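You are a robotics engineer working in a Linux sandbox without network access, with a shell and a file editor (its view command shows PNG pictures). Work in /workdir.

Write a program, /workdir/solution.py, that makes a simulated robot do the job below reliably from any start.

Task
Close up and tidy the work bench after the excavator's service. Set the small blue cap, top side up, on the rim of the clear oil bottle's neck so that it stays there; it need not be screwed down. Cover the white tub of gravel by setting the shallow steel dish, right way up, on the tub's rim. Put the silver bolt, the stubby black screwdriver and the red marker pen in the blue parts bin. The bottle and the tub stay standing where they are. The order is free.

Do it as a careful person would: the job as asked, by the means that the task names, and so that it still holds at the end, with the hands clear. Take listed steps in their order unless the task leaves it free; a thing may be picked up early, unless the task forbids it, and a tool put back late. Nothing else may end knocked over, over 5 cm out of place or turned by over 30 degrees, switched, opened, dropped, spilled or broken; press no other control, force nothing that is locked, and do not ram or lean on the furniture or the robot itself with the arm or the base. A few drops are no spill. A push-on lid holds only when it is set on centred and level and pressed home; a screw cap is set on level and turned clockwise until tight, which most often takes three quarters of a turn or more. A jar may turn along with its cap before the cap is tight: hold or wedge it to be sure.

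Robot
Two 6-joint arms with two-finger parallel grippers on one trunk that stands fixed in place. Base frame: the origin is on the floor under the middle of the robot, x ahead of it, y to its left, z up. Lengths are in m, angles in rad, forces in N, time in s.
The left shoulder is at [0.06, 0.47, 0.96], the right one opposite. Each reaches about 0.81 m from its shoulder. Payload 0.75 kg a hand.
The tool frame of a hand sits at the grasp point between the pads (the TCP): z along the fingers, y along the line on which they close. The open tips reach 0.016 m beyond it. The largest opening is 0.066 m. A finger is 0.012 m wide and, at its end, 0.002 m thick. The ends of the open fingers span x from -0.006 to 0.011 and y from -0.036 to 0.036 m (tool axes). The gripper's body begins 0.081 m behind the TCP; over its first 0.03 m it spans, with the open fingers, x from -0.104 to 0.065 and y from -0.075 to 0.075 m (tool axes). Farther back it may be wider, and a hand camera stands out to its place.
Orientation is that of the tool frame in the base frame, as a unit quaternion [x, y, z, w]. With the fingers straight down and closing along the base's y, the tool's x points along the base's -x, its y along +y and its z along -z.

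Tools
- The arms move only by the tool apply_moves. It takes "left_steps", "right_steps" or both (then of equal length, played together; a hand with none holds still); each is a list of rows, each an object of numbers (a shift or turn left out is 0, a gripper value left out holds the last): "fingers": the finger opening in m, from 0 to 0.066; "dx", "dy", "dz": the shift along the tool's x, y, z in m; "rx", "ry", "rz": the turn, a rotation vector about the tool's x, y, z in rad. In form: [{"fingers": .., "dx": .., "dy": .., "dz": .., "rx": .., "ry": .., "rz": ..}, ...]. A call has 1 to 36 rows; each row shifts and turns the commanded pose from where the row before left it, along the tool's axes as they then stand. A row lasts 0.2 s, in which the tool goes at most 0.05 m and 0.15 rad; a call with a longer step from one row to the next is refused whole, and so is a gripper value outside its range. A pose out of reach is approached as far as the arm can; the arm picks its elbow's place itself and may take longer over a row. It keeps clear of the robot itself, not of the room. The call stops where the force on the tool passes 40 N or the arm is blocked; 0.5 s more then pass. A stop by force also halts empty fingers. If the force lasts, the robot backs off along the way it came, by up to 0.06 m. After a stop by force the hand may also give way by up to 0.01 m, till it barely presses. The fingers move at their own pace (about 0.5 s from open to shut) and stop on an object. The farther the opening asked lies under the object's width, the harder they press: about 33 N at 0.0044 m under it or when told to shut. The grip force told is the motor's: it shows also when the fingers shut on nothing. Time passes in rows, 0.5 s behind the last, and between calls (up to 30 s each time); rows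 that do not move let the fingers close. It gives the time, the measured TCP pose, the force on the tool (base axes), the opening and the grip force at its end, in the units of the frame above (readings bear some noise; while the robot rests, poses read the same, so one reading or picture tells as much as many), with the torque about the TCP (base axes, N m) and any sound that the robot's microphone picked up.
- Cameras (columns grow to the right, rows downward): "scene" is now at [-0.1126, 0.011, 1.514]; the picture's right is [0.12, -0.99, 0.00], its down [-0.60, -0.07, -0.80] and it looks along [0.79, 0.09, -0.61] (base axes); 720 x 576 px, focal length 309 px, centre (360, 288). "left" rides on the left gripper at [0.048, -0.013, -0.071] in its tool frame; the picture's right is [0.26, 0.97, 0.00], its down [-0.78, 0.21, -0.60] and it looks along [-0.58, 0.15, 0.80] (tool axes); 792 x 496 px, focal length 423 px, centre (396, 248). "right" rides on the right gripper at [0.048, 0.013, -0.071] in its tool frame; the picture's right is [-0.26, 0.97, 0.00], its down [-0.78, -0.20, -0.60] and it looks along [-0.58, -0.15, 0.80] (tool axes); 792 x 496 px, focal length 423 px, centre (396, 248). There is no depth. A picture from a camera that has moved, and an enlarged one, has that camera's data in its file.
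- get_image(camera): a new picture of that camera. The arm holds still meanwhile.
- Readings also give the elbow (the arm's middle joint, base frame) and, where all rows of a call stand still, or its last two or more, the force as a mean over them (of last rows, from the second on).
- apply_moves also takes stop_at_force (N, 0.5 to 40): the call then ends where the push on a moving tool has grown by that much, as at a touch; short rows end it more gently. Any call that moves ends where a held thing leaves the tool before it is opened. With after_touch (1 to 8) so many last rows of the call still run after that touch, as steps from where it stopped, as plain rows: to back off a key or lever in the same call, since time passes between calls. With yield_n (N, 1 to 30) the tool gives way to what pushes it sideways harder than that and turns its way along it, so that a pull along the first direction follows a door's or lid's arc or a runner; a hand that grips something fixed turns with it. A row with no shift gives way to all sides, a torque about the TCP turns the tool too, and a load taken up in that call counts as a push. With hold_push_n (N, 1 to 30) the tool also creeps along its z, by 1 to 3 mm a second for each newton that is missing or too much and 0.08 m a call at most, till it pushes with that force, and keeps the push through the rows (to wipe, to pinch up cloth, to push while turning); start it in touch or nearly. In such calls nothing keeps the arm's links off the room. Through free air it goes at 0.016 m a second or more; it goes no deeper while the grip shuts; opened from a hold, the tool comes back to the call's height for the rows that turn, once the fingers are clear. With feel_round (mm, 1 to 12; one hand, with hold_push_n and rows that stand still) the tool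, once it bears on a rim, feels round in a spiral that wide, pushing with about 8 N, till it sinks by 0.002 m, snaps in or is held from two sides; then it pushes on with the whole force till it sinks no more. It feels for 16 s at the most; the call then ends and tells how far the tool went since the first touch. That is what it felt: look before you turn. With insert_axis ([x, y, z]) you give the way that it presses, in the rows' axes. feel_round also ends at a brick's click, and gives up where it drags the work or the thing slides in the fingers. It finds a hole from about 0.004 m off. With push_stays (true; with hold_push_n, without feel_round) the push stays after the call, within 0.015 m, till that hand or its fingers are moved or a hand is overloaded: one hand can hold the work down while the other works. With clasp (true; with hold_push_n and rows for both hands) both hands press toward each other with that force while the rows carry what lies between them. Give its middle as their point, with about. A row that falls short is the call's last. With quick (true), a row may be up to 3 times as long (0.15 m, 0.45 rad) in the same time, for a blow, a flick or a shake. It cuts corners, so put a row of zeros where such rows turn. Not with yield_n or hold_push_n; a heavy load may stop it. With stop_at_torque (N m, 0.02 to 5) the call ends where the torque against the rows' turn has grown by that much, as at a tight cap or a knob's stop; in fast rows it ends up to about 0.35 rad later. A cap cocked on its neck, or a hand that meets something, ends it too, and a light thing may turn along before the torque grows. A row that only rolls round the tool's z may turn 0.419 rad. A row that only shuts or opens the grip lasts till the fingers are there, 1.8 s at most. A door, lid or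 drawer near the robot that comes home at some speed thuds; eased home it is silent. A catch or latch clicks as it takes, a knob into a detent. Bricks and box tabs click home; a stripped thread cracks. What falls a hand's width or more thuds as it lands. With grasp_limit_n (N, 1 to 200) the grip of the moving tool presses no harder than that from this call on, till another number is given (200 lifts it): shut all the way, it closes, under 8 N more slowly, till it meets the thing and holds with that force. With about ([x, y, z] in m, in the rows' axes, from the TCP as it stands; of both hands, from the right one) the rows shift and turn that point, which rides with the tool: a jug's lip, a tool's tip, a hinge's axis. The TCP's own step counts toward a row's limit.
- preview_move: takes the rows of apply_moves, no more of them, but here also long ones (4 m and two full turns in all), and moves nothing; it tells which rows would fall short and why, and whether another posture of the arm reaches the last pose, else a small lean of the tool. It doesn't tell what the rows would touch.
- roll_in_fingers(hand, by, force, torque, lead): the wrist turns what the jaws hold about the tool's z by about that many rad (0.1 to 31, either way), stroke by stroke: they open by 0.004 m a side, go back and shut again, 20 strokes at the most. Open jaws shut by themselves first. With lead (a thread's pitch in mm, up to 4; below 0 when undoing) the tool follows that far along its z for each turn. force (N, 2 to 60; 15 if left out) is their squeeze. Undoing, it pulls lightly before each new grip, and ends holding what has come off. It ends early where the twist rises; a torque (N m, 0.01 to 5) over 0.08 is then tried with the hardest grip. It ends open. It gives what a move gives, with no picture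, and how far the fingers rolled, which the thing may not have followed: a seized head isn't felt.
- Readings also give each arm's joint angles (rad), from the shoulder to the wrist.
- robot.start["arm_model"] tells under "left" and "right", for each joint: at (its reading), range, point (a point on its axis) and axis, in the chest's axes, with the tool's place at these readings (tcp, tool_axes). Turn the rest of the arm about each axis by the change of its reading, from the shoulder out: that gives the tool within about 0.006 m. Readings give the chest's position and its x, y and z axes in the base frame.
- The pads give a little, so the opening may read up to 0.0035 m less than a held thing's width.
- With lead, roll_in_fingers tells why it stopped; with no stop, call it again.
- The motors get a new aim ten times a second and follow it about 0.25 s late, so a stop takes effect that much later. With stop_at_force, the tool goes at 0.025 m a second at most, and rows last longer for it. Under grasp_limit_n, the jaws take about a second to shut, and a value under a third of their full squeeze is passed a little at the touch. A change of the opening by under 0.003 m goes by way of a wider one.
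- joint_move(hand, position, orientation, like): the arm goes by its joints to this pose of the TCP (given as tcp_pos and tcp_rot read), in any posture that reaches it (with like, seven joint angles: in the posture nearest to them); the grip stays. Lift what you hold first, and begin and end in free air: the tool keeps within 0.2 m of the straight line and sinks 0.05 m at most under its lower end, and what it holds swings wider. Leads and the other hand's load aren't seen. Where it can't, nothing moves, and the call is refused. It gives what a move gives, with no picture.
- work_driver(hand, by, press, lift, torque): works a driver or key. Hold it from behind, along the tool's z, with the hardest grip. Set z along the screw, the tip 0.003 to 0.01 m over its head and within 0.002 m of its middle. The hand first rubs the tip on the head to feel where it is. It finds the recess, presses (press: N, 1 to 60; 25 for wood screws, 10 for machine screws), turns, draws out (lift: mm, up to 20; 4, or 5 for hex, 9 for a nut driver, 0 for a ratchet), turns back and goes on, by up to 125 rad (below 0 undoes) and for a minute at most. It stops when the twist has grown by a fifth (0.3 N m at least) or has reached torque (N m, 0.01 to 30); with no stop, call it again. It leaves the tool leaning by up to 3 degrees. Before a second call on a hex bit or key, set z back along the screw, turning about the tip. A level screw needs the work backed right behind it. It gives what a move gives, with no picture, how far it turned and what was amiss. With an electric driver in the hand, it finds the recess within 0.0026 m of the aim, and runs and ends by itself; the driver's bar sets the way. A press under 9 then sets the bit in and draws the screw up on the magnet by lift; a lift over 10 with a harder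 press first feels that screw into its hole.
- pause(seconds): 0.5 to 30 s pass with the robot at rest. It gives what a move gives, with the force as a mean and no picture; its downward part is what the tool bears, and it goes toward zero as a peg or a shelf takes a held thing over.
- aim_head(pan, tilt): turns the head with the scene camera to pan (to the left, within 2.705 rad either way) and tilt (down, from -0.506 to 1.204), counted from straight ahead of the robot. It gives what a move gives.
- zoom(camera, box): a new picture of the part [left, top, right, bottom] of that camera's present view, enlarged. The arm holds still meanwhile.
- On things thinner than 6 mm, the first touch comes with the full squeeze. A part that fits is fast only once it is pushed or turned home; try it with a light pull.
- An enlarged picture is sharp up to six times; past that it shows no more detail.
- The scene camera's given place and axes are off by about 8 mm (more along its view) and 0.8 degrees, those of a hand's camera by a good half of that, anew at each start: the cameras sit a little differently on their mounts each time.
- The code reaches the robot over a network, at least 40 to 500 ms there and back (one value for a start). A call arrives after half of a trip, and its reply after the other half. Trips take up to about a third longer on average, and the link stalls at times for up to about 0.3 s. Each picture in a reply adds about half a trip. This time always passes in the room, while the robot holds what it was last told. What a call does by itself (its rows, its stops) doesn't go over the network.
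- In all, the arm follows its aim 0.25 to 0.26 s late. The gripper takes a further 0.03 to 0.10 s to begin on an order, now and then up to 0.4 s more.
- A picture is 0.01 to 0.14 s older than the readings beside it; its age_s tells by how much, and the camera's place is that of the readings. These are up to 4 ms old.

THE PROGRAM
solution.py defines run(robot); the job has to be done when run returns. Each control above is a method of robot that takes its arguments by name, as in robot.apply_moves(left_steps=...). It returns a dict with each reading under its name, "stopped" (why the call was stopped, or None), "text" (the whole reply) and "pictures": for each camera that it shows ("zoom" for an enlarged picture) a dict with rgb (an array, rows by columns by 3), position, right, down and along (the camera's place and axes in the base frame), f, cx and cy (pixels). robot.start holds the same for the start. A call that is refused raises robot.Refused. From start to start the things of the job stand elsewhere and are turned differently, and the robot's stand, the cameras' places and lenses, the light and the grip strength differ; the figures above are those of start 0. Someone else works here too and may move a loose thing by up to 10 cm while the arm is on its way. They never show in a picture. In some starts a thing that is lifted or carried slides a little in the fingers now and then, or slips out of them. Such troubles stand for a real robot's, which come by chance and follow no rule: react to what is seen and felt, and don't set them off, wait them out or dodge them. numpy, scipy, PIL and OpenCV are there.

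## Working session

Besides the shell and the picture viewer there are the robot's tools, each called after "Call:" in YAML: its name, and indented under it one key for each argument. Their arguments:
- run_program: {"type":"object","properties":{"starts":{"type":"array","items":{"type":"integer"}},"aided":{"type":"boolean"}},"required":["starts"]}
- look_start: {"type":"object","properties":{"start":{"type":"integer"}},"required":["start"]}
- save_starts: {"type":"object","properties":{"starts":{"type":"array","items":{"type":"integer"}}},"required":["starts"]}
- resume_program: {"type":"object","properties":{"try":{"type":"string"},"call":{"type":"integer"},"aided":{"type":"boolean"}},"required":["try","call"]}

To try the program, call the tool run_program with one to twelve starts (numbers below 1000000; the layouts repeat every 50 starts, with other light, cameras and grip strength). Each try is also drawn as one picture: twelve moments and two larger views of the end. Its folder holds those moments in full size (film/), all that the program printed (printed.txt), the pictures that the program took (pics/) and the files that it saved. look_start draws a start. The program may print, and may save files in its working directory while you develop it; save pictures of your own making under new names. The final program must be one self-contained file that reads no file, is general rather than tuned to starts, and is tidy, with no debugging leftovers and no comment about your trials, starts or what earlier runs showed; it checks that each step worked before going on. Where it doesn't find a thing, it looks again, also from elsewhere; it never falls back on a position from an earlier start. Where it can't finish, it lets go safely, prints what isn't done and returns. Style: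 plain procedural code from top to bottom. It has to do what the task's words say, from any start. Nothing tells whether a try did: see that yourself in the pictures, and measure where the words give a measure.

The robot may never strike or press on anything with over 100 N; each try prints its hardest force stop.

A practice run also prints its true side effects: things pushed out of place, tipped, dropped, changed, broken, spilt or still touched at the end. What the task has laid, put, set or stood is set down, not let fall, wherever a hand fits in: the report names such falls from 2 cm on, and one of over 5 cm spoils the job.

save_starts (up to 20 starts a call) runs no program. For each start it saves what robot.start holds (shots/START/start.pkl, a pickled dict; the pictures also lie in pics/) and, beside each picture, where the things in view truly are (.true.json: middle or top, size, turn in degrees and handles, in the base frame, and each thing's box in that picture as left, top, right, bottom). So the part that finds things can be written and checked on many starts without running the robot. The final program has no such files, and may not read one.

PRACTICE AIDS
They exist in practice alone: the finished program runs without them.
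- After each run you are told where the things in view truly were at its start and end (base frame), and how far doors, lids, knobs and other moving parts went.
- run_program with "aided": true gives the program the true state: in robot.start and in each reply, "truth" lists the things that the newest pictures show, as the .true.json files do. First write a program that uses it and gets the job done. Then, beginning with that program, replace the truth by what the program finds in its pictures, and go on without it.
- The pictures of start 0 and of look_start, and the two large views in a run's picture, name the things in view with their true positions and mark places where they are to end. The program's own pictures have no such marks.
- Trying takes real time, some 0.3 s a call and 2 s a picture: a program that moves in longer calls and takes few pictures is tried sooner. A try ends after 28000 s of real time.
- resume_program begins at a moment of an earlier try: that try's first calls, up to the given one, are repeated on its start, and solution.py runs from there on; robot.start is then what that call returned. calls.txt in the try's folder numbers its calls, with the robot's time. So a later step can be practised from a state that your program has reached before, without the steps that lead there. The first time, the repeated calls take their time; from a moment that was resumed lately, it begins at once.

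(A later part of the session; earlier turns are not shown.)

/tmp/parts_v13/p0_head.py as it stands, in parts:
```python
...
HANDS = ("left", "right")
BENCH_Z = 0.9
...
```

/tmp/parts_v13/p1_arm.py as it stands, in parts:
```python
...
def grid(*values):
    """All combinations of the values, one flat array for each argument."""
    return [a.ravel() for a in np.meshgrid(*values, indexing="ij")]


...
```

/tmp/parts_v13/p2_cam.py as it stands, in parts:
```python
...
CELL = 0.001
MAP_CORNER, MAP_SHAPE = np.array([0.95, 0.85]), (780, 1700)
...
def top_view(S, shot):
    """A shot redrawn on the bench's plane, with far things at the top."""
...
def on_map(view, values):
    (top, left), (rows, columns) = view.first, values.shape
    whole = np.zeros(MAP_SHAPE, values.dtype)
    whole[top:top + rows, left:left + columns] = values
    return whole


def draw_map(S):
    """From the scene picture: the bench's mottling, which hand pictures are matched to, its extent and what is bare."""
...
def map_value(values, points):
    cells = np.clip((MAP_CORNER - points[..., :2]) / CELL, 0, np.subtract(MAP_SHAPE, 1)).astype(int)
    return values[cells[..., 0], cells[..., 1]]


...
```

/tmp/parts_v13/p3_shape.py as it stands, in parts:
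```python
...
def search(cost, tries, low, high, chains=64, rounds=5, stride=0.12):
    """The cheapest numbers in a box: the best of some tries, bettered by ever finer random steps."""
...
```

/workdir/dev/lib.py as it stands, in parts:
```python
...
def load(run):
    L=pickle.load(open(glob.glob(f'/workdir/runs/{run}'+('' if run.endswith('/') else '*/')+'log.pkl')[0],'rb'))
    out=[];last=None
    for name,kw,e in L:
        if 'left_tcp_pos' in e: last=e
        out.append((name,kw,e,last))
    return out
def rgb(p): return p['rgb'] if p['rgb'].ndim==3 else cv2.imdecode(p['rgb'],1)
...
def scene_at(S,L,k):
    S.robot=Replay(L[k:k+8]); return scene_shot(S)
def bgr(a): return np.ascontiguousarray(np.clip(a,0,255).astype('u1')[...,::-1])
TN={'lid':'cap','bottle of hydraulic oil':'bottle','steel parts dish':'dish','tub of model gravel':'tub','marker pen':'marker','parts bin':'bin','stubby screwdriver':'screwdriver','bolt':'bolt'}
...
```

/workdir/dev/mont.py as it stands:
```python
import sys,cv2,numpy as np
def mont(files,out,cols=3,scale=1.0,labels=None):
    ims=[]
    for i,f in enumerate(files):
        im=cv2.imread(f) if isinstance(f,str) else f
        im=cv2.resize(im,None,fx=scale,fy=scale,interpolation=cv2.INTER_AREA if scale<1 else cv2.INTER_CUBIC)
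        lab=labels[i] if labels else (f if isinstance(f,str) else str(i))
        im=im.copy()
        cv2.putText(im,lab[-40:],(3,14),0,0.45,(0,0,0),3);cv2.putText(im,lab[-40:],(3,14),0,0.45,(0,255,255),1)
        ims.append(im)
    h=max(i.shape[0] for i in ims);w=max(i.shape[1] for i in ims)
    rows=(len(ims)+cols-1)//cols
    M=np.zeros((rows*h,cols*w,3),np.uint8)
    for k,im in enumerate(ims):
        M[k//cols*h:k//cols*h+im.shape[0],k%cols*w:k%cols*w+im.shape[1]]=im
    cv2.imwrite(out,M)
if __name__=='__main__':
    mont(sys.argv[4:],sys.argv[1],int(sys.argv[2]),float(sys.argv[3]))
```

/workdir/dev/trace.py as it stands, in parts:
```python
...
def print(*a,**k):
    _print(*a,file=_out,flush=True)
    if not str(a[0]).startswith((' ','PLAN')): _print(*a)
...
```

```bash
cd /workdir && python3 - <<'E'
exec(open('/workdir/dev/lib.py').read())
L=load('040_start194/')
ks=[k for k,e in enumerate(L) if e[0]=='get_image' and e[1]['camera']=='left'][:6]; print(ks)
st=pickle.load(open('/workdir/runs/040_start194/states.pkl','rb')); print(sorted(st))
k=sorted(st)[0]
S=SimpleNamespace(**pickle.loads(st[k])); S.scene=scene_at(S,L,k-7)
ims=[bgr(rgb(L[k][2]['pictures']['left'])) for k in ks]
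ims.append(cv2.resize(bgr(S.scene.rgb)[200:200+744,200:200+1188],(792,496)))
k=sorted(st)[-1]; S.scene=scene_at(S,L,k-7)
ims.append(cv2.resize(bgr(S.scene.rgb)[200:200+744,200:200+1188],(792,496)))
mont(ims,'/workdir/view/m.png',3,0.6,[str(k) for k in ks]+['scene','end'])
E
```

```text
[14, 16, 18, 20, 22, 45]
[43, 78, 108, 137, 186, 239, 289, 343, 378, 413]
```

View /workdir/view/m.png

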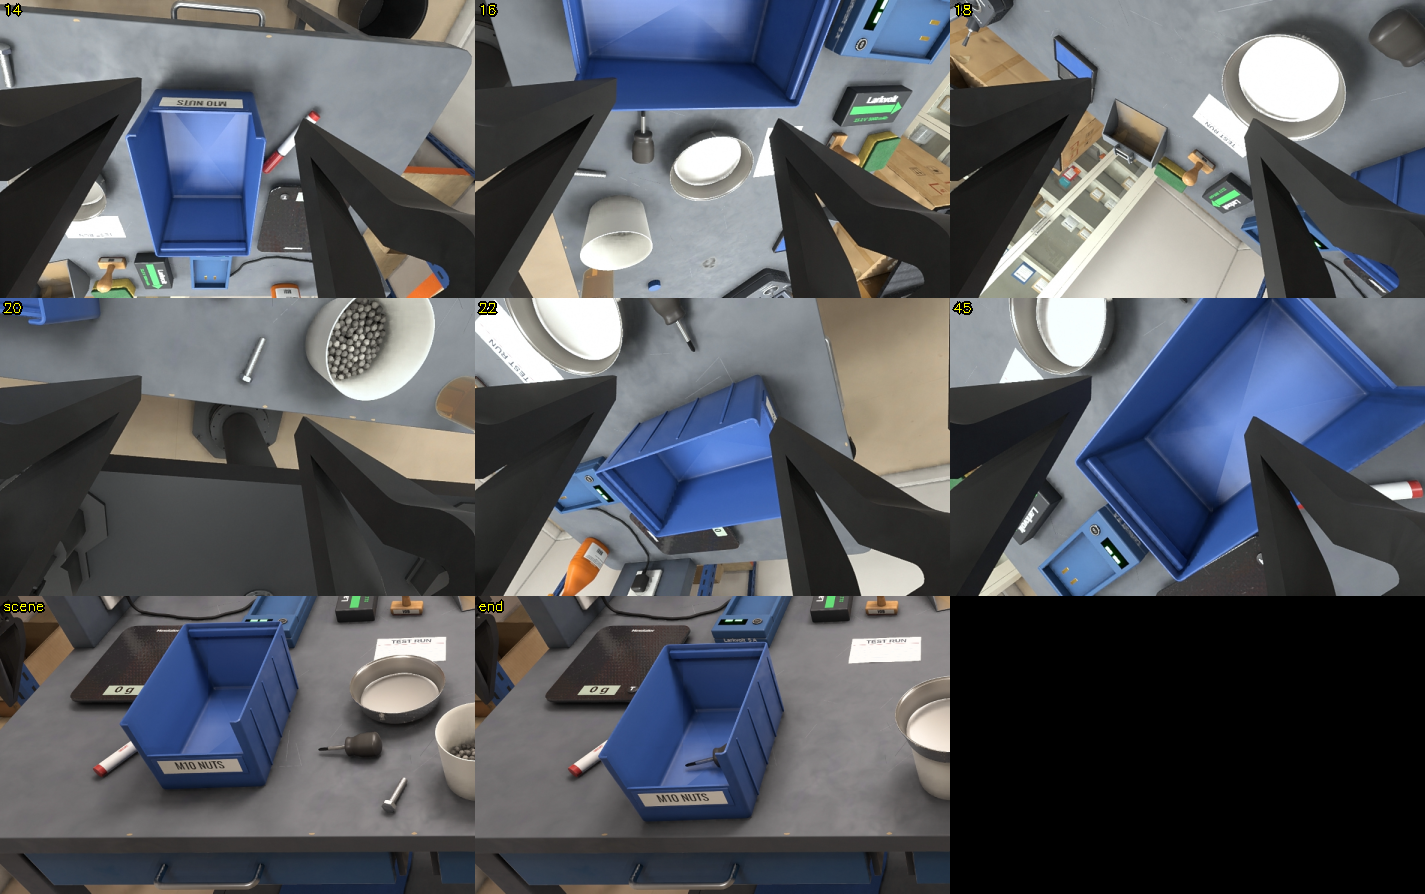

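```bash
cd /workdir && cat dev/tr.py | head -20; python3 dev/tr.py 040_start199/ left 160 167 bolt | cut -c1-220; python3 - <<'E'
exec(open('/workdir/dev/lib.py').read())
L=load('040_start199/')
for k in (163,164,165):
    print(k,len(L[k][1]['left_steps']),L[k][2]['text'][:900]); print()
E
cat dev/slips.py
```

```text
exec(open('/workdir/dev/lib.py').read())
run,hand,a,b=sys.argv[1],sys.argv[2],int(sys.argv[3]),int(sys.argv[4]); names=sys.argv[5].split(',')
L=load(run)
for k in range(a,b+1):
    n,kw,e,last=L[k]
    tr={TN.get(t['name'],t['name']):t for t in e.get('truth') or []}
    print(k,n,e.get('time'),e.get(hand+'_tcp_pos'),e.get(hand+'_ft_force'),[(x[:6],tr[x]['centre'],tr[x]['yaw'],tr[x]['tilt']) for x in names if x in tr],[l for l in e['text'].split('\n') if 'heard' in l], 'STOP' if e.get('stopped') else '')
160 apply_moves 291.6 [0.3298, -0.0898, 0.9246] [1.8, -3.8, 7.3] [('bolt', [0.33, -0.093, 0.909], 109.0, 0)] [] 
161 apply_moves 292.8 [0.3297, -0.0895, 0.9222] [-12.1, 23.3, -0.2] [('bolt', [0.33, -0.093, 0.909], 109.0, 0)] [] 
162 apply_moves 294.4 [0.3268, -0.0908, 0.9222] [-6.7, 13.0, 0.8] [('bolt', [0.326, -0.095, 0.909], 109.0, 1)] [] 
163 apply_moves 296.5 [0.3292, -0.0917, 0.9612] [0.3, -0.1, -8.6] [('bolt', [0.328, -0.096, 0.948], 109.0, 4)] [] 
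164 apply_moves 299.9 [0.3285, -0.0877, 1.0293] [9.9, -20.8, 3.1] [('bolt', [0.252, 0.082, 0.447], 111.0, 68)] [] 
165 apply_moves 300.9 [0.3297, -0.0859, 1.0301] [-8.1, 18.1, -8.1] [('bolt', [0.816, -0.352, 0.022], -42.0, 96)] ['heard: thud, thud, thud'] STOP
166 apply_moves 302.5 [0.329, -0.0864, 1.0304] [-3.3, 6.8, -3.2] [('bolt', [0.899, -0.315, 0.006], -65.0, 119)] [] 
167 apply_moves 304.4 [0.327, -0.0818, 1.0687] [6.3, -10.4, -1.6] [('bolt', [0.899, -0.315, 0.006], -65.0, 119)] [] 
163 6 time: 296.5
left_tcp_pos: [0.3292, -0.0917, 0.9612]
left_tcp_rot: [0.568, 0.79, -0.142, 0.185]
left_ft_force: [0.3, -0.1, -8.6]
left_ft_torque: [-0.4, -0.24, 0.07]
left_finger_gap: 0.0082
left_gripper_force: 29.1
left_joint angles: [1.098, 0.675, 0.0, 0.953, 0.093, 1.052, -0.178]
left_elbow: [0.1684, 0.2627, 1.1572]
right_tcp_pos: [0.2997, -0.4698, 1.1919]
right_tcp_rot: [0.001, 1.0, -0.003, 0.002]
right_ft_force: [0.1, 0.0, 0.1]
right_ft_torque: [0.01, -0.03, -0.01]
right_finger_gap: 0.0659
right_gripper_force: 0.1
right_joint angles: [0.007, -0.302, 0.0, 1.435, -0.007, 2.007, 0.005]
right_elbow: [0.029, -0.4683, 1.2639]
left joints allow a turn about the tool's z of: [2.793, -3.142]
chest position: [0.0001, 0.0, 0.9601]
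chest axes: [[1.0, 0.0, 0.0], [0.0, 1.0, 0.0], [0.0, 0.0, 1.0]]
head pan, tilt: [0.0, 0.768]

164 4 time: 299.9
left_tcp_pos: [0.3285, -0.0877, 1.0293]
left_tcp_rot: [0.561, 0.777, -0.166, 0.233]
left_ft_force: [9.9, -20.8, 3.1]
left_ft_torque: [0.14, 0.01, 0.02]
left_finger_gap: 0.0002
left_gripper_force: 22.6
left_joint angles: [1.096, 0.565, 0.0, 0.955, 0.094, 1.049, -0.178]
left_elbow: [0.157, 0.2807, 1.18]
right_tcp_pos: [0.2997, -0.4698, 1.1919]
right_tcp_rot: [0.001, 1.0, -0.003, 0.002]
right_ft_force: [0.3, 0.0, 0.2]
right_ft_torque: [0.0, 0.01, -0.02]
right_finger_gap: 0.0659
right_gripper_force: 0.1
right_joint angles: [0.007, -0.302, 0.0, 1.435, -0.007, 2.007, 0.005]
right_elbow: [0.029, -0.4683, 1.2639]
left joints allow a turn about the tool's z of: [2.793, -3.142]
chest position: [0.0001, 0.0, 0.9601]
chest axes: [[1.0, 0.0, 0.0], [0.0, 1.0, 0.0], [0.0, 0.0, 1.0]]
head pan, tilt: [0.0, 0.768]

165 9 time: 300.9
left_tcp_pos: [0.3297, -0.0859, 1.0301]
left_tcp_rot: [0.561, 0.777, -0.167, 0.232]
left_ft_force: [-8.1, 18.1, -8.1]
left_ft_torque: [-0.29, -0.28, 0.04]
left_finger_gap: 0.0002
left_gripper_force: 22.8
left_joint angles: [1.091, 0.56, 0.0, 0.96, 0.098, 1.049, -0.183]
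left_elbow: [0.1566, 0.2817, 1.1834]
right_tcp_pos: [0.2997, -0.4698, 1.1919]
right_tcp_rot: [0.001, 1.0, -0.003, 0.002]
right_ft_force: [-1.0, 1.1, -0.2]
right_ft_torque: [0.01, 0.0, 0.02]
right_finger_gap: 0.0659
right_gripper_force: 0.0
right_joint angles: [0.007, -0.302, 0.0, 1.435, -0.007, 2.007, 0.005]
right_elbow: [0.029, -0.4683, 1.2639]
left joints allow a turn about the tool's z of: [2.793, -3.142]
chest position: [0.0001, 0.0, 0.9601]
chest axes: [[1.0, 0.0, 0.0], [0.0, 1.0, 0.0], [0.0, 0.0, 1.0]]
head pan, tilt: [0.0, 0.768]
heard: thud, thud, thud
stopped in row 1 (left hand): the held thing left t

import glob,re,sys,numpy as np
rows=[]
for f in sorted(glob.glob('/workdir/runs/*/trace.txt')):
    run=f.split('/')[-2]
    if run[:3]<'018' or run[:3] in('025','026','027'): continue
    cur=None
    for l in open(f):
        m=re.match(r'PLAN (\d+) (\w+) (\w+) (\w+) (\S+) \[(.*?)\] T\[\w+ (\S+) (\S+)',l)
        if m: cur=dict(run=run,k=int(m[1]),name=m[2],hand=m[3],goal=m[4],n=np.array(m[6].split(),float),d=np.hypot(float(m[7])-.06,float(m[8])-(.47 if m[3]=='left' else -.47)),held=0,slip=0,seen=0)
        elif cur:
            if re.search(r' (held|load) '+cur['name'],l): cur['held']+=1
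            if 'slipped out' in l or 'held thing left' in l: cur['slip']=1
            if (cur['held'] or cur['slip']) and not cur['seen']: cur['seen']=1; rows.append(cur)
pm=lambda x:np.sign(x)*max(2*abs(x)-1,0)
for name in ('marker','screwdriver','bolt','dish','cap'):
    R=[r for r in rows if r['name']==name]; print(name,len(R),sum(r['slip'] for r in R))
    for r in R:
        if r['slip']: print('   ',r['run'],r['k'],r['goal'],'skew %.2f pitch %.2f bank %.2f along %.2f d %.2f'%(pm(r['n'][0]),r['n'][2],pm(r['n'][3]),r['n'][4],r['d']),'checks passed',r['held'])
    for lab,c in (('far',lambda r:r['d']>.66),('pitch<-.6',lambda r:r['n'][2]<-.6),('pitch>.6',lambda r:r['n'][2]>.6),('bank',lambda r:abs(r['n'][3])>.7)):
        Q=[r for r in R if c(r)]; print('  ',lab,len(Q),sum(r['slip'] for r in Q),end=';')
    print()
```

```bash
cd /workdir && python3 dev/slips.py; cat > dev/fling.py <<'E'
exec(open('/workdir/dev/lib.py').read())
for f in sorted(glob.glob('/workdir/runs/*/trace.txt')):
    run=f.split('/')[-2]
    if run[:3]<'018' or not os.path.exists(f.replace('trace.txt','log.pkl')): continue
    t=open(f).read()
    ms=re.findall(r' (\d+) gap \S+ T\[(\w+) .*\nStarting over: the \w+ has slipped',t)
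    if not ms: continue
    L=load(run+'/')
    for k,name in ms:
        k=int(k); hand='left' if 'left_steps' in L[k][1] else 'right'
        if L[k][0]!='apply_moves': hand=min(HANDS,key=lambda h:L[k][3][h+'_finger_gap'])
        j=k
        while L[j][3][hand+'_finger_gap']<0.0012: j-=1
        def tr(i):
            return next((t for t in L[i][2].get('truth') or [] if TN.get(t['name'])==name),None)
        a=tr(j); e=next((tr(i) for i in range(k+3,k+14) if tr(i)),None)
        print(run,j,name,hand[0],'tcp',np.round(L[j][3][hand+'_tcp_pos'],2),np.round(L[j+1][3][hand+'_tcp_pos'],2),'stop' if L[j+1][2].get('stopped') else '    ',a and a['yaw'],'->',e and np.round(np.subtract(e['centre'],L[j+1][3][hand+'_tcp_pos']),2))
E
python3 dev/fling.py
```

```text
marker 178 6
    028_start117 41 bin skew 0.00 pitch -0.27 bank -0.14 along -0.01 d 0.36 checks passed 1
    028_start118 42 bin skew 0.00 pitch -0.00 bank 0.16 along -0.01 d 0.28 checks passed 1
    028_start121 55 bin skew 0.00 pitch 0.13 bank -0.00 along 0.02 d 0.51 checks passed 0
    031_start202 176 bin skew 0.00 pitch 0.01 bank -0.00 along 0.02 d 0.35 checks passed 0
    038_start142 42 bin skew -0.00 pitch -0.07 bank -0.02 along -0.02 d 0.24 checks passed 0
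    038_start196 41 bin skew -0.00 pitch -0.47 bank 0.00 along 0.02 d 0.41 checks passed 1
   far 0 0;   pitch<-.6 1 0;   pitch>.6 0 0;   bank 18 0;
screwdriver 188 10
    021_start64 91 bin skew 0.00 pitch 0.08 bank 0.00 along -0.03 d 0.49 checks passed 1
    023_start87 101 bin skew 0.00 pitch -0.28 bank -0.98 along -0.02 d 0.68 checks passed 1
    028_start117 131 bin skew -0.00 pitch 0.27 bank 0.54 along -0.03 d 0.53 checks passed 1
    028_start117 159 bin skew -0.00 pitch -0.10 bank -0.68 along -0.02 d 0.57 checks passed 1
    028_start117 395 bin skew 0.00 pitch 0.65 bank -0.56 along -0.03 d 0.65 checks passed 0
    028_start118 120 bin skew -0.00 pitch -0.18 bank -0.00 along -0.02 d 0.37 checks passed 0
    030_start134 93 bin skew -0.00 pitch -0.25 bank -0.00 along -0.02 d 0.44 checks passed 0
    031_start161 91 bin skew -0.00 pitch -0.12 bank -0.00 along -0.03 d 0.54 checks passed 0
    033_start173 88 bin skew 0.00 pitch 0.08 bank -0.00 along -0.03 d 0.48 checks passed 1
    038_start142 119 bin skew -0.00 pitch -0.28 bank -0.00 along -0.02 d 0.58 checks passed 1
   far 5 1;   pitch<-.6 12 0;   pitch>.6 2 1;   bank 32 4;
bolt 187 9
    029_start131 136 bin skew -0.00 pitch -0.26 bank 0.00 along -0.00 d 0.53 checks passed 1
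    031_start202 295 bin skew -0.00 pitch -0.84 bank 0.00 along -0.01 d 0.70 checks passed 0
    031_start252 269 bin skew 0.00 pitch -0.71 bank 0.86 along -0.01 d 0.70 checks passed 1
    031_start302 292 bin skew 0.00 pitch -0.72 bank -0.08 along -0.01 d 0.70 checks passed 0
    038_start144 168 bin skew -0.00 pitch -0.22 bank 0.00 along -0.01 d 0.49 checks passed 0
    038_start189 131 bin skew -0.00 pitch -0.60 bank -0.00 along -0.00 d 0.62 checks passed 0
    040_start192 137 bin skew -0.00 pitch -0.70 bank 0.14 along 0.00 d 0.67 checks passed 1
    040_start195 135 bin skew 0.00 pitch 0.02 bank -0.00 along -0.00 d 0.46 checks passed 1
    040_start199 146 bin skew -0.00 pitch -0.42 bank -0.00 along -0.00 d 0.62 checks passed 1
   far 30 4;   pitch<-.6 30 4;   pitch>.6 4 0;   bank 44 1;
dish 209 2
    024_start107 200 tub skew 0.00 pitch 0.70 bank 0.00 along 0.00 d 0.61 checks passed 1
    037_start93 189 tub skew 0.00 pitch 0.83 bank -0.00 along 0.00 d 0.69 checks passed 1
   far 126 1;   pitch<-.6 22 0;   pitch>.6 77 2;   bank 59 0;
cap 174 0
   far 0 0;   pitch<-.6 12 0;   pitch>.6 0 0;   bank 46 0;
028_start117 57 marker l tcp [0.41 0.38 0.96] [0.41 0.38 1.08]      106.0 -> [-0.02 -0.07 -0.17]
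028_start117 146 screwdriver l tcp [0.38 0.09 0.96] [0.37 0.1  1.06] stop -84.0 -> [ 0.11 -0.02 -0.15]
028_start117 174 screwdriver l tcp [0.45 0.09 1.08] [0.46 0.09 1.08] stop 14.0 -> [ 0.11 -0.02 -0.17]
028_start117 409 screwdriver l tcp [0.54 0.07 0.92] [0.54 0.07 0.97]      14.0 -> [ 0.03 -0.04 -0.05]
028_start118 59 marker l tcp [0.33 0.59 0.96] [0.33 0.58 1.06] stop -141.0 -> [ 0.01  0.01 -0.15]
028_start121 66 marker l tcp [0.58 0.41 0.92] [0.58 0.41 0.96]      56.0 -> [-0.01 -0.01 -0.05]
029_start131 152 bolt l tcp [0.4  0.06 0.96] [0.39 0.06 1.04] stop 159.0 -> [-0.06  0.03 -0.14]
030_start134 108 screwdriver l tcp [0.37 0.15 0.92] [0.37 0.15 0.96]      -116.0 -> [-0.01 -0.   -0.05]
031_start202 191 marker l tcp [0.38 0.31 0.92] [0.38 0.31 0.96]      -107.0 -> [-0.    0.01 -0.05]
031_start202 312 bolt l tcp [ 0.41 -0.13  0.92] [ 0.41 -0.13  0.97]      132.0 -> [-0.04 -0.02 -0.06]
031_start252 285 bolt l tcp [ 0.41 -0.13  0.97] [ 0.4  -0.13  1.08] stop 129.0 -> [-0.04 -0.04 -0.17]
031_start302 307 bolt l tcp [ 0.4  -0.13  0.92] [ 0.41 -0.13  0.97]      130.0 -> [ 0.02  0.04 -0.06]
033_start173 104 screwdriver l tcp [0.45 0.15 0.96] [0.44 0.15 1.09] stop 173.0 -> [ 0.03 -0.01 -0.17]
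037_start93 206 dish l tcp [0.58 0.11 0.96] [0.57 0.12 1.05] stop -23.0 -> [ 0.03 -0.03 -0.13]
038_start142 58 marker l tcp [0.3  0.41 0.92] [0.3  0.41 0.96]      -122.0 -> [-0.01 -0.01 -0.05]
038_start142 135 screwdriver l tcp [ 0.32 -0.07  0.97] [ 0.31 -0.05  1.09] stop 145.0 -> [ 0.07 -0.01 -0.18]
038_start144 184 bolt l tcp [0.41 0.14 0.92] [0.41 0.14 0.96]      -17.0 -> [-0.   -0.04 -0.05]
038_start189 146 bolt l tcp [0.5  0.04 0.92] [0.5  0.04 0.96]      117.0 -> [-0.01  0.   -0.06]
038_start196 58 marker l tcp [0.48 0.48 0.96] [0.45 0.48 1.14] stop -1.0 -> [ 0.07 -0.01 -0.23]
040_start192 156 bolt l tcp [ 0.32 -0.13  1.01] [0.41 0.14 1.12] stop 156.0 -> [-0.03 -0.07 -0.21]
040_start195 152 bolt l tcp [0.31 0.09 0.96] [0.31 0.09 0.96] stop -92.0 -> [ 0.01 -0.02 -0.05]
040_start199 163 bolt l tcp [ 0.33 -0.09  0.96] [ 0.33 -0.09  1.03]      109.0 -> [ 0.57 -0.23 -1.02]
```

```bash
cd /workdir && cat > dev/partial.py <<'E'
import glob,re
SEEN={"cap": 0.6, "bottle": 0.55, "neck": 0.7, "dish": 0.5, "tub": 0.55, "marker": 0.7,"screwdriver": 0.6, "bolt": 0.56, "bin": 0.66}
n=0
for f in sorted(glob.glob('/workdir/runs/*/trace.txt')):
    run=f.split('/')[-2]
    if run[:3]<'021': continue
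    seen=set()
    for l in open(f):
        m=re.match(r' *(\d+) find (\w+) (\d+) (\w+) (NOT FOUND (?:T\[.*?\])?|err.*?tilt \S+) (.*)',l)
        if not m or (m[3]=='1' and m[4]!='None'): continue
        n+=1
        if m[5].startswith('err'):
            e=[float(x) for x in re.search(r'\[(.*?)\]',m[5])[1].split()]
            if max(map(abs,e))>15: print('FALSE',run,l.strip()[:150])
            elif m[3]=='10': print('by hand',run,l.strip()[:150])
            continue
        for c in m[6].split('|'):
            if not c.strip(): continue
            sc,sh,ob=map(float,c.strip().rstrip('*').split('/'))
            if sh>0.25 and sc>SEEN[m[2]] and ob>0.35 and (m[2],m[3]) not in seen:
                seen.add((m[2],m[3])); print(run,m[1],m[2],m[3],m[5][10:50],c,'merit ratio %.2f'%(sh*(sc-.35)/(.65*(SEEN[m[2]]-.35))))
print(n)
E
python3 dev/partial.py
```

```text
by hand 021_start55 42 find cap 10 left err [-2.  -1.4  0. ] yaw 0 tilt 0/0 0.71/1.00/0.9* | 0.67/1.00/0.9* | 0.49/0.14/0.0
by hand 021_start62 41 find cap 10 left err [ 2.  -4.9  0. ] yaw 0 tilt 0/0 0.77/1.00/0.9* | 0.71/0.55/1.0 | 0.53/0.41/0.4
022_start71 101 screwdriver 1 T[screwdriver 0.402 0.247 0.916 yaw -71  0.68/1.00/0.6  merit ratio 2.03
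by hand 022_start71 129 find screwdriver 10 left err [-4.4  2.9 -2.3] yaw 1 tilt 9/0 0.74/1.00/1.0* | 0.75/0.89/0.8* | 0.68/1.00/1.0*
by hand 023_start79 42 find cap 10 left err [-6.9 -2.7  0. ] yaw 0 tilt 0/0 0.72/1.00/0.9* | 0.70/0.79/0.9* | 0.76/0.50/1.0
by hand 023_start80 42 find cap 10 left err [-5.9 -3.6  0. ] yaw 0 tilt 0/0 0.77/1.00/1.0* | 0.74/1.00/1.0* | 0.71/1.00/0.9*
023_start82 41 marker 1 T[marker 0.520 0.470 0.909 yaw -16 tilt  0.88/0.52/1.0  merit ratio 1.21
by hand 023_start82 41 find marker 10 left err [0.3 3.1 0. ] yaw -0 tilt 0/0 0.84/1.00/1.0* | 0.55/1.00/0.9 | 0.53/1.00/0.9
by hand 023_start82 41 find cap 10 left err [1.7 1.3 0. ] yaw 0 tilt 0/0 0.73/1.00/0.9* | 0.80/0.52/1.0 | 0.65/0.39/1.0
by hand 023_start85 41 find marker 10 left err [ 6.2 -0.6  0. ] yaw -1 tilt 0/0 0.79/1.00/1.0* | 0.67/0.81/0.9 | 0.78/0.55/0.9
023_start89 41 marker 1 T[marker 0.503 0.444 0.909 yaw -47 tilt  0.89/0.39/1.0  merit ratio 0.93
by hand 023_start89 41 find marker 10 left err [0.4 0.6 0. ] yaw -1 tilt 0/0 0.84/1.00/1.0* | 0.79/1.00/1.0* | 0.85/0.57/1.0
by hand 023_start89 41 find cap 10 left err [-3.8 -1.4  0. ] yaw 0 tilt 0/0 0.69/1.00/0.9* | 0.78/0.65/1.0* | 0.65/0.86/0.9*
by hand 024_start100 43 find marker 10 left err [ 2.9 -0.4  0. ] yaw 0 tilt 0/0 0.85/1.00/1.0* | 0.64/1.00/1.0 | 0.59/1.00/1.0
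024_start100 43 cap 1 T[cap 0.540 -0.400 0.908 yaw -90 tilt 0  0.80/0.63/0.8  merit ratio 1.74
by hand 024_start100 43 find cap 10 left err [3.9 0.4 0. ] yaw 0 tilt 0/0 0.70/1.00/0.9* | 0.78/0.44/1.0 | 0.54/0.52/1.0
by hand 024_start105 42 find cap 10 left err [-0.4 -2.6  0. ] yaw 0 tilt 0/0 0.71/1.00/0.9* | 0.68/1.00/0.9* | 0.35/1.00/0.1
by hand 024_start112 42 find cap 10 left err [ 1.9 -4.9  0. ] yaw 0 tilt 0/0 0.75/1.00/0.9* | 0.68/0.53/1.0 | 0.45/0.48/0.4
by hand 026_start0 42 find marker 10 left err [2.5 1.5 0. ] yaw 0 tilt 0/0 0.85/1.00/1.0* | 0.57/1.00/1.0 | 0.77/0.50/0.8
026_start0 42 cap 1 T[cap 0.540 -0.400 0.908 yaw -90 tilt 0  0.82/0.64/0.9  merit ratio 1.85
by hand 026_start0 42 find cap 10 left err [3.2 3.  0. ] yaw 0 tilt 0/0 0.69/1.00/0.9* | 0.57/0.63/1.0 | 0.36/0.45/0.5
by hand 026_start5 42 find cap 10 left err [ 2.8 -2.8  0. ] yaw 0 tilt 0/0 0.72/1.00/0.9* | 0.72/1.00/0.9* | 0.70/1.00/0.9*
by hand 026_start5 445 find cap 10 left err [-0.1 -1.   0. ] yaw 0 tilt 0/180 0.63/1.00/0.9* | 0.76/0.57/1.0 | 0.43/0.60/0.8
026_start9 271 bolt 1 T[bolt 0.484 -0.035 0.908 yaw 10 tilt 60 0.79/1.00/0.6  merit ratio 3.22
by hand 026_start9 298 find bolt 10 left err [ 2.4  0.2 -1.5] yaw -3 tilt 0/60 0.81/0.88/0.8* | 0.79/0.68/0.9* | 0.67/0.88/0.9*
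by hand 028_start115 43 find cap 10 left err [1.6 0.3 0. ] yaw 0 tilt 0/0 0.73/1.00/0.9* | 0.69/1.00/0.9* | 0.69/1.00/0.9*
by hand 029_start129 42 find cap 10 left err [-8.5 -3.8  0. ] yaw 0 tilt 0/0 0.72/1.00/0.9* | 0.68/1.00/0.9* | 0.71/0.80/1.0*
by hand 029_start130 41 find cap 10 left err [-5.1 -2.   0. ] yaw 0 tilt 0/0 0.77/1.00/1.0* | 0.77/1.00/1.0* | 0.71/1.00/0.9*
029_start132 42 marker 1 T[marker 0.520 0.470 0.909 yaw -16 tilt  0.88/0.50/1.0  merit ratio 1.16
by hand 029_start132 42 find marker 10 left err [-0.2  2.9  0. ] yaw -0 tilt 0/0 0.82/1.00/1.0* | 0.55/1.00/0.9 | 0.54/1.00/0.9
by hand 029_start132 42 find cap 10 left err [1.8 1.3 0. ] yaw 0 tilt 0/0 0.70/1.00/0.9* | 0.79/0.52/1.0 | 0.63/0.38/1.0
by hand 029_start135 42 find marker 10 left err [ 0.1 -0.1  0. ] yaw -1 tilt 0/0 0.83/1.00/1.0* | 0.71/0.81/0.9* | 0.87/0.51/0.9
030_start139 42 marker 1 T[marker 0.503 0.444 0.909 yaw -47 tilt  0.91/0.40/1.0  merit ratio 0.98
by hand 030_start139 42 find marker 10 left err [0.9 0.4 0. ] yaw -1 tilt 0/0 0.84/1.00/1.0* | 0.86/0.59/1.0 | 0.80/0.61/1.0
by hand 030_start139 42 find cap 10 left err [-3.9 -1.7  0. ] yaw 0 tilt 0/0 0.69/1.00/0.9* | 0.79/0.59/1.0 | 0.64/0.84/0.9*
by hand 030_start150 42 find marker 10 left err [2.7 0.1 0. ] yaw 1 tilt 0/0 0.85/1.00/1.0* | 0.85/0.58/1.0 | 0.58/1.00/1.0
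by hand 030_start155 41 find cap 10 left err [-1.9 -2.9  0. ] yaw 0 tilt 0/0 0.73/1.00/1.0* | 0.70/1.00/0.9* | 0.37/0.25/1.0
031_start182 42 marker 1 T[marker 0.520 0.470 0.909 yaw -16 tilt  0.88/0.51/1.0  merit ratio 1.19
by hand 031_start182 42 find marker 10 left err [0.5 3.  0. ] yaw -0 tilt 0/0 0.82/1.00/1.0* | 0.76/1.00/1.0* | 0.54/1.00/0.9
by hand 031_start182 42 find cap 10 left err [2. 2. 0.] yaw 0 tilt 0/0 0.71/1.00/0.9* | 0.79/0.63/1.0 | 0.48/0.27/0.1
by hand 031_start200 43 find marker 10 left err [2.5 0.7 0. ] yaw 0 tilt 0/0 0.85/1.00/1.0* | 0.84/0.54/1.0 | 0.58/1.00/1.0
031_start200 43 cap 1 T[cap 0.540 -0.400 0.908 yaw -90 tilt 0  0.82/0.63/0.9  merit ratio 1.82
by hand 031_start200 43 find cap 10 left err [3.1 2.  0. ] yaw 0 tilt 0/0 0.76/1.00/0.9* | 0.60/0.58/1.0 | 0.37/0.13/1.0
by hand 033_start162 41 find cap 10 left err [ 1.9 -5.5  0. ] yaw 0 tilt 0/0 0.76/1.00/0.9* | 0.68/0.47/1.0 | -0.00/0.00/1.0
by hand 033_start163 82 find marker 10 left err [ 2.7 -5.   0. ] yaw -1 tilt 0/0 0.87/1.00/0.7* | 0.85/1.00/0.9* | 0.65/0.92/0.7
by hand 033_start165 41 find cap 10 left err [-1.4 -0.5  0. ] yaw 0 tilt 0/0 0.73/1.00/0.9* | 0.68/1.00/0.9* | 0.68/1.00/0.9*
by hand 034_start179 42 find cap 10 left err [-7.7 -3.2  0. ] yaw 0 tilt 0/0 0.74/1.00/0.9* | 0.70/0.73/0.9* | 0.79/0.45/1.0
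by hand 034_start180 41 find cap 10 left err [-6.5 -3.   0. ] yaw 0 tilt 0/0 0.79/1.00/1.0* | 0.72/1.00/0.9* | 0.71/0.56/1.0
by hand 034_start185 41 find marker 10 left err [ 6.2 -2.2  0. ] yaw -1 tilt 0/0 0.83/1.00/0.9* | 0.72/0.81/0.9* | 0.81/0.54/0.9
037_start94 41 marker 1 T[marker 0.518 0.539 0.909 yaw -27 tilt  0.90/0.46/1.0  merit ratio 1.11
by hand 037_start94 41 find marker 10 left err [-1.8  0.5  0. ] yaw -1 tilt 0/0 0.85/0.79/0.9* | 0.73/0.80/0.9* | 0.55/0.89/0.9
by hand 037_start95 42 find cap 10 left err [ 0.9 -1.2  0. ] yaw 0 tilt 0/0 0.74/1.00/1.0* | 0.80/0.66/1.0* | 0.79/0.64/1.0
by hand 038_start142 175 find screwdriver 10 left err [-3.7  1.4  3.4] yaw -3 tilt 10/154 0.76/0.97/0.9* | 0.70/0.83/0.9* | 0.58/1.00/1.0
038_start143 57 marker 1 T[marker 0.596 0.475 0.909 yaw -82 tilt  0.86/0.88/0.5  merit ratio 1.97
by hand 038_start143 85 find marker 10 left err [0.3 0.5 0. ] yaw 1 tilt 0/162 0.79/1.00/0.8* | 0.77/0.98/0.6 | 0.60/0.95/0.7
038_start144 43 marker 1 T[marker 0.518 0.539 0.909 yaw -27 tilt  0.89/0.46/1.0  merit ratio 1.09
038_start144 43 marker 10 T[marker 0.518 0.539 0.909 yaw -27 tilt  0.86/0.62/0.9  merit ratio 1.39
by hand 038_start144 71 find marker 10 left err [-1.8  1.7  0. ] yaw -1 tilt 0/0 0.86/0.84/0.9* | 0.57/0.99/0.9 | 0.56/0.75/0.9
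by hand 038_start145 41 find cap 10 left err [ 0.4 -0.7  0. ] yaw 0 tilt 0/0 0.78/1.00/1.0* | 0.85/0.62/1.0 | 0.85/0.61/1.0
038_start189 41 marker 1 T[marker 0.503 0.444 0.909 yaw -47 tilt  0.91/0.41/1.0  merit ratio 1.01
by hand 038_start189 41 find marker 10 left err [1.3 0.2 0. ] yaw -1 tilt 0/0 0.86/1.00/1.0* | 0.88/0.54/0.8 | 0.76/0.61/0.8
by hand 038_start189 41 find cap 10 left err [-2.2 -1.7  0. ] yaw 0 tilt 0/0 0.66/1.00/0.9* | 0.65/1.00/0.9* | 0.77/0.64/1.0
039_start143 40 screwdriver 10 T[screwdriver 0.541 0.258 0.920 yaw 110  0.72/0.34/0.9  merit ratio 0.77
FALSE 039_start143 40 find bolt 10 left err [-130.2 -347.5   -6.5] yaw -35 tilt 0/0 0.62/0.72/1.0* | 0.50/1.00/0.7 | 0.50/1.00/0.7
040_start194 43 marker 1 T[marker 0.518 0.539 0.909 yaw -27 tilt  0.90/0.46/1.0  merit ratio 1.11
by hand 040_start195 42 find cap 10 left err [ 0.3 -2.5  0. ] yaw 0 tilt 0/0 0.79/1.00/1.0* | 0.79/0.60/1.0 | 0.84/0.52/1.0
by hand 040_start205 41 find cap 10 left err [ 1.2 -1.5  0. ] yaw 0 tilt 0/0 0.75/1.00/0.9* | 0.72/1.00/0.9* | 0.41/1.00/0.2
1625
```

```bash
cd /workdir && sed -n 140,185p parts/p2_cam.py; python3 - <<'E'
exec(open('/workdir/dev/lib.py').read())
ims=[]
for run in ('040_start194/','040_start192/','040_start191/','040_start195/'):
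    L=load(run); st=pickle.load(open(f'/workdir/runs/{run}states.pkl','rb')); k=sorted(st)[0]
    S=SimpleNamespace(**pickle.loads(st[k])); S.scene=scene_at(S,L,k-7); draw_map(S)
    im=bgr(S.map.rgb); 
    places = np.stack(grid(np.arange(0.2, 0.85, .02), np.arange(-0.75, 0.65, .02), [BENCH_Z]), -1)
    places = places[map_value(S.map.bench, places) & ~map_value(S.map.bench, places - [.4, 0, 0])]
    for p in ((MAP_CORNER-places[:,:2])/CELL)[:,::-1].astype(int): cv2.circle(im,tuple(p),2,(0,255,0),-1)
    cv2.drawContours(im,cv2.findContours(S.map.bench.astype('u1'),0,1)[0],-1,(0,0,255),3)
    ims.append(im)
mont(ims,'/workdir/view/m.png',2,0.48,['194','192','191','195'])
E
```

```text
def masked_blur(image, mask, sigma):
    return blur(image * mask, sigma) / np.maximum(blur(mask, sigma), 1e-3)


def morph(mask, operation, size):
    kernel = cv2.getStructuringElement(cv2.MORPH_ELLIPSE, (size, size))
    return cv2.morphologyEx(mask.astype(np.uint8), operation, kernel) > 0


def tones(rgb):
    """Brightness, blue against red and green against both, on a log scale."""
    red, green, blue = np.moveaxis(np.log(rgb + 4.0), -1, 0)
    return np.stack([(red + green + blue) / 3, blue - red, green - (red + blue) / 2], -1)


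def bench_grain(view):
    """The mottling of the bare bench top in a view, and where the bench is bare."""
    tone = tones(blur(view.rgb, 1.0))
    light = blur(tone[..., 0], 1.5)
    smooth = view.seen & (np.hypot(*np.gradient(light)) < 0.02)
    greyish = smooth & (light > np.log(55)) & (np.abs(tone[..., 1] - 0.17) < 0.28)
    if greyish.sum() < 2000:
        return np.zeros_like(light), np.zeros_like(smooth)
    bare = smooth & (np.abs(tone - np.median(tone[greyish], 0)) < [0.4, 0.08, 0.04]).all(-1)
    bare = morph(morph(bare, cv2.MORPH_ERODE, 7), cv2.MORPH_OPEN, 15)
    grain = masked_blur(tone[..., 0], bare, 1.2) - masked_blur(tone[..., 0], bare, 5)
    grain = (grain - masked_blur(grain, bare, 5)) * bare
    return grain / np.sqrt(masked_blur(grain ** 2, bare, 12) + 0.002 ** 2), bare


def on_map(view, values):
    (top, left), (rows, columns) = view.first, values.shape
    whole = np.zeros(MAP_SHAPE, values.dtype)
    whole[top:top + rows, left:left + columns] = values
    return whole


def draw_map(S):
    """From the scene picture: the bench's mottling, which hand pictures are matched to, its extent and what is bare."""
    view = top_view(S, S.scene)
    grain, bare = (on_map(view, values) for values in bench_grain(view))
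    labels = cv2.connectedComponents(bare.astype(np.uint8))[1]
    top = bare & (np.bincount(labels.ravel())[labels] > 4000)
    bench = cv2.fillConvexPoly(np.zeros(MAP_SHAPE, np.uint8), cv2.convexHull(cv2.findNonZero(top.astype(np.uint8))), 1)
    bench = morph(bench, cv2.MORPH_DILATE, 15)Traceback (most recent call last):
  File "<stdin>", line 6, in <module>
AttributeError: 'types.SimpleNamespace' object has no attribute 'rgb'
```

View /workdir/view/m.png

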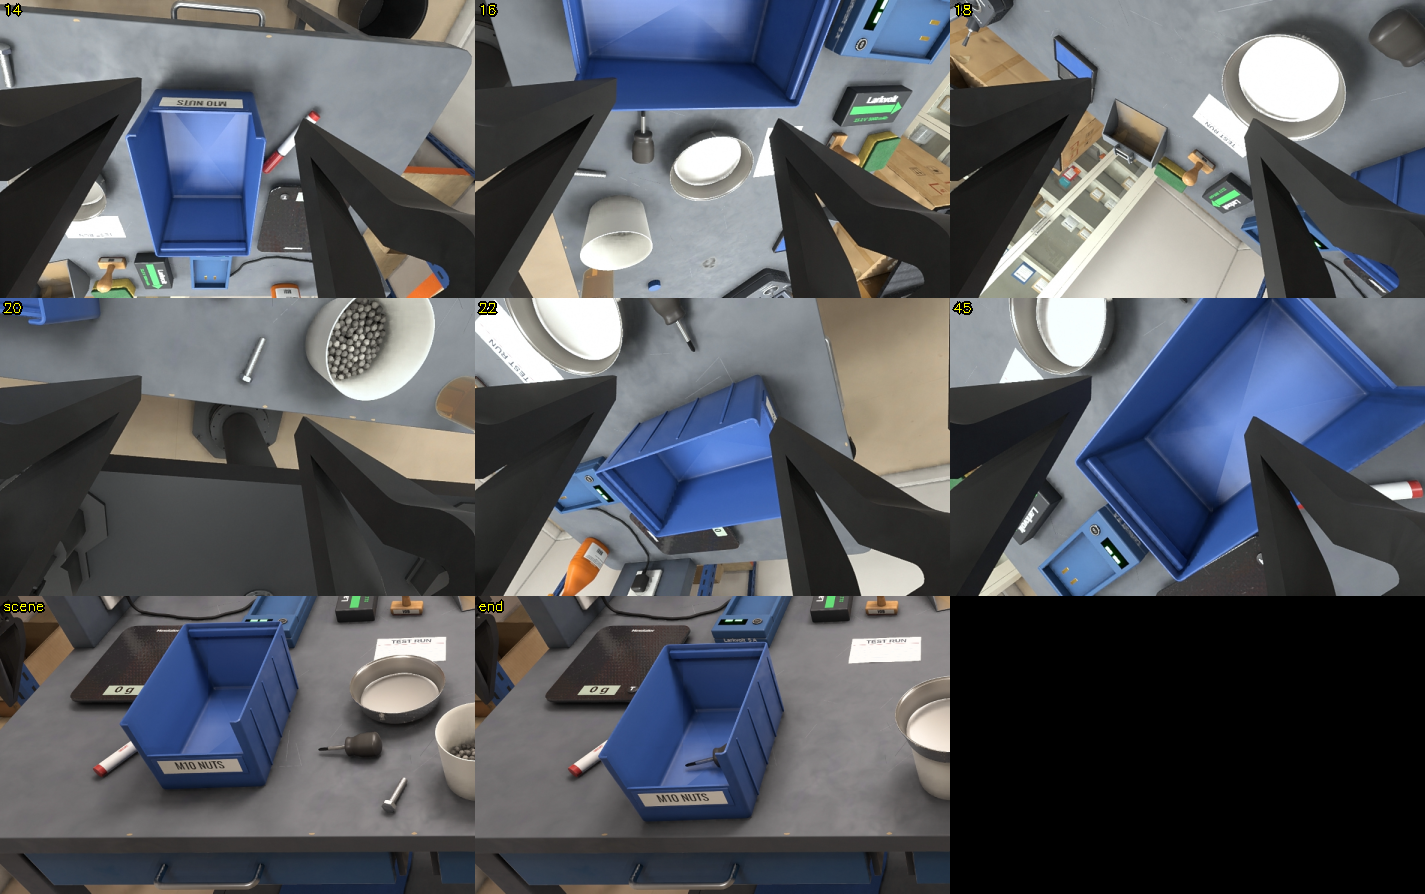

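```bash
cd /workdir && python3 - <<'E'
exec(open('/workdir/dev/lib.py').read())
ims=[]
for run in ('040_start194/','040_start192/','040_start191/','040_start195/'):
    L=load(run); st=pickle.load(open(f'/workdir/runs/{run}states.pkl','rb')); k=sorted(st)[0]
    S=SimpleNamespace(**pickle.loads(st[k])); S.scene=scene_at(S,L,k-7); draw_map(S)
    v=top_view(S,S.scene); im=bgr(np.stack([on_map(v,v.rgb[...,c]) for c in range(3)],-1)); 
    places = np.stack(grid(np.arange(0.2, 0.85, .02), np.arange(-0.75, 0.65, .02), [BENCH_Z]), -1)
    places = places[map_value(S.map.bench, places) & ~map_value(S.map.bench, places - [.4, 0, 0])]
    for p in ((MAP_CORNER-places[:,:2])/CELL)[:,::-1].astype(int): cv2.circle(im,tuple(p),2,(0,255,0),-1)
    cv2.drawContours(im,cv2.findContours(S.map.bench.astype('u1'),0,1)[0],-1,(0,0,255),3)
    ims.append(im)
mont(ims,'/workdir/view/m.png',2,0.45,['194','192','191','195'])
E
```

```text
(no output)
```

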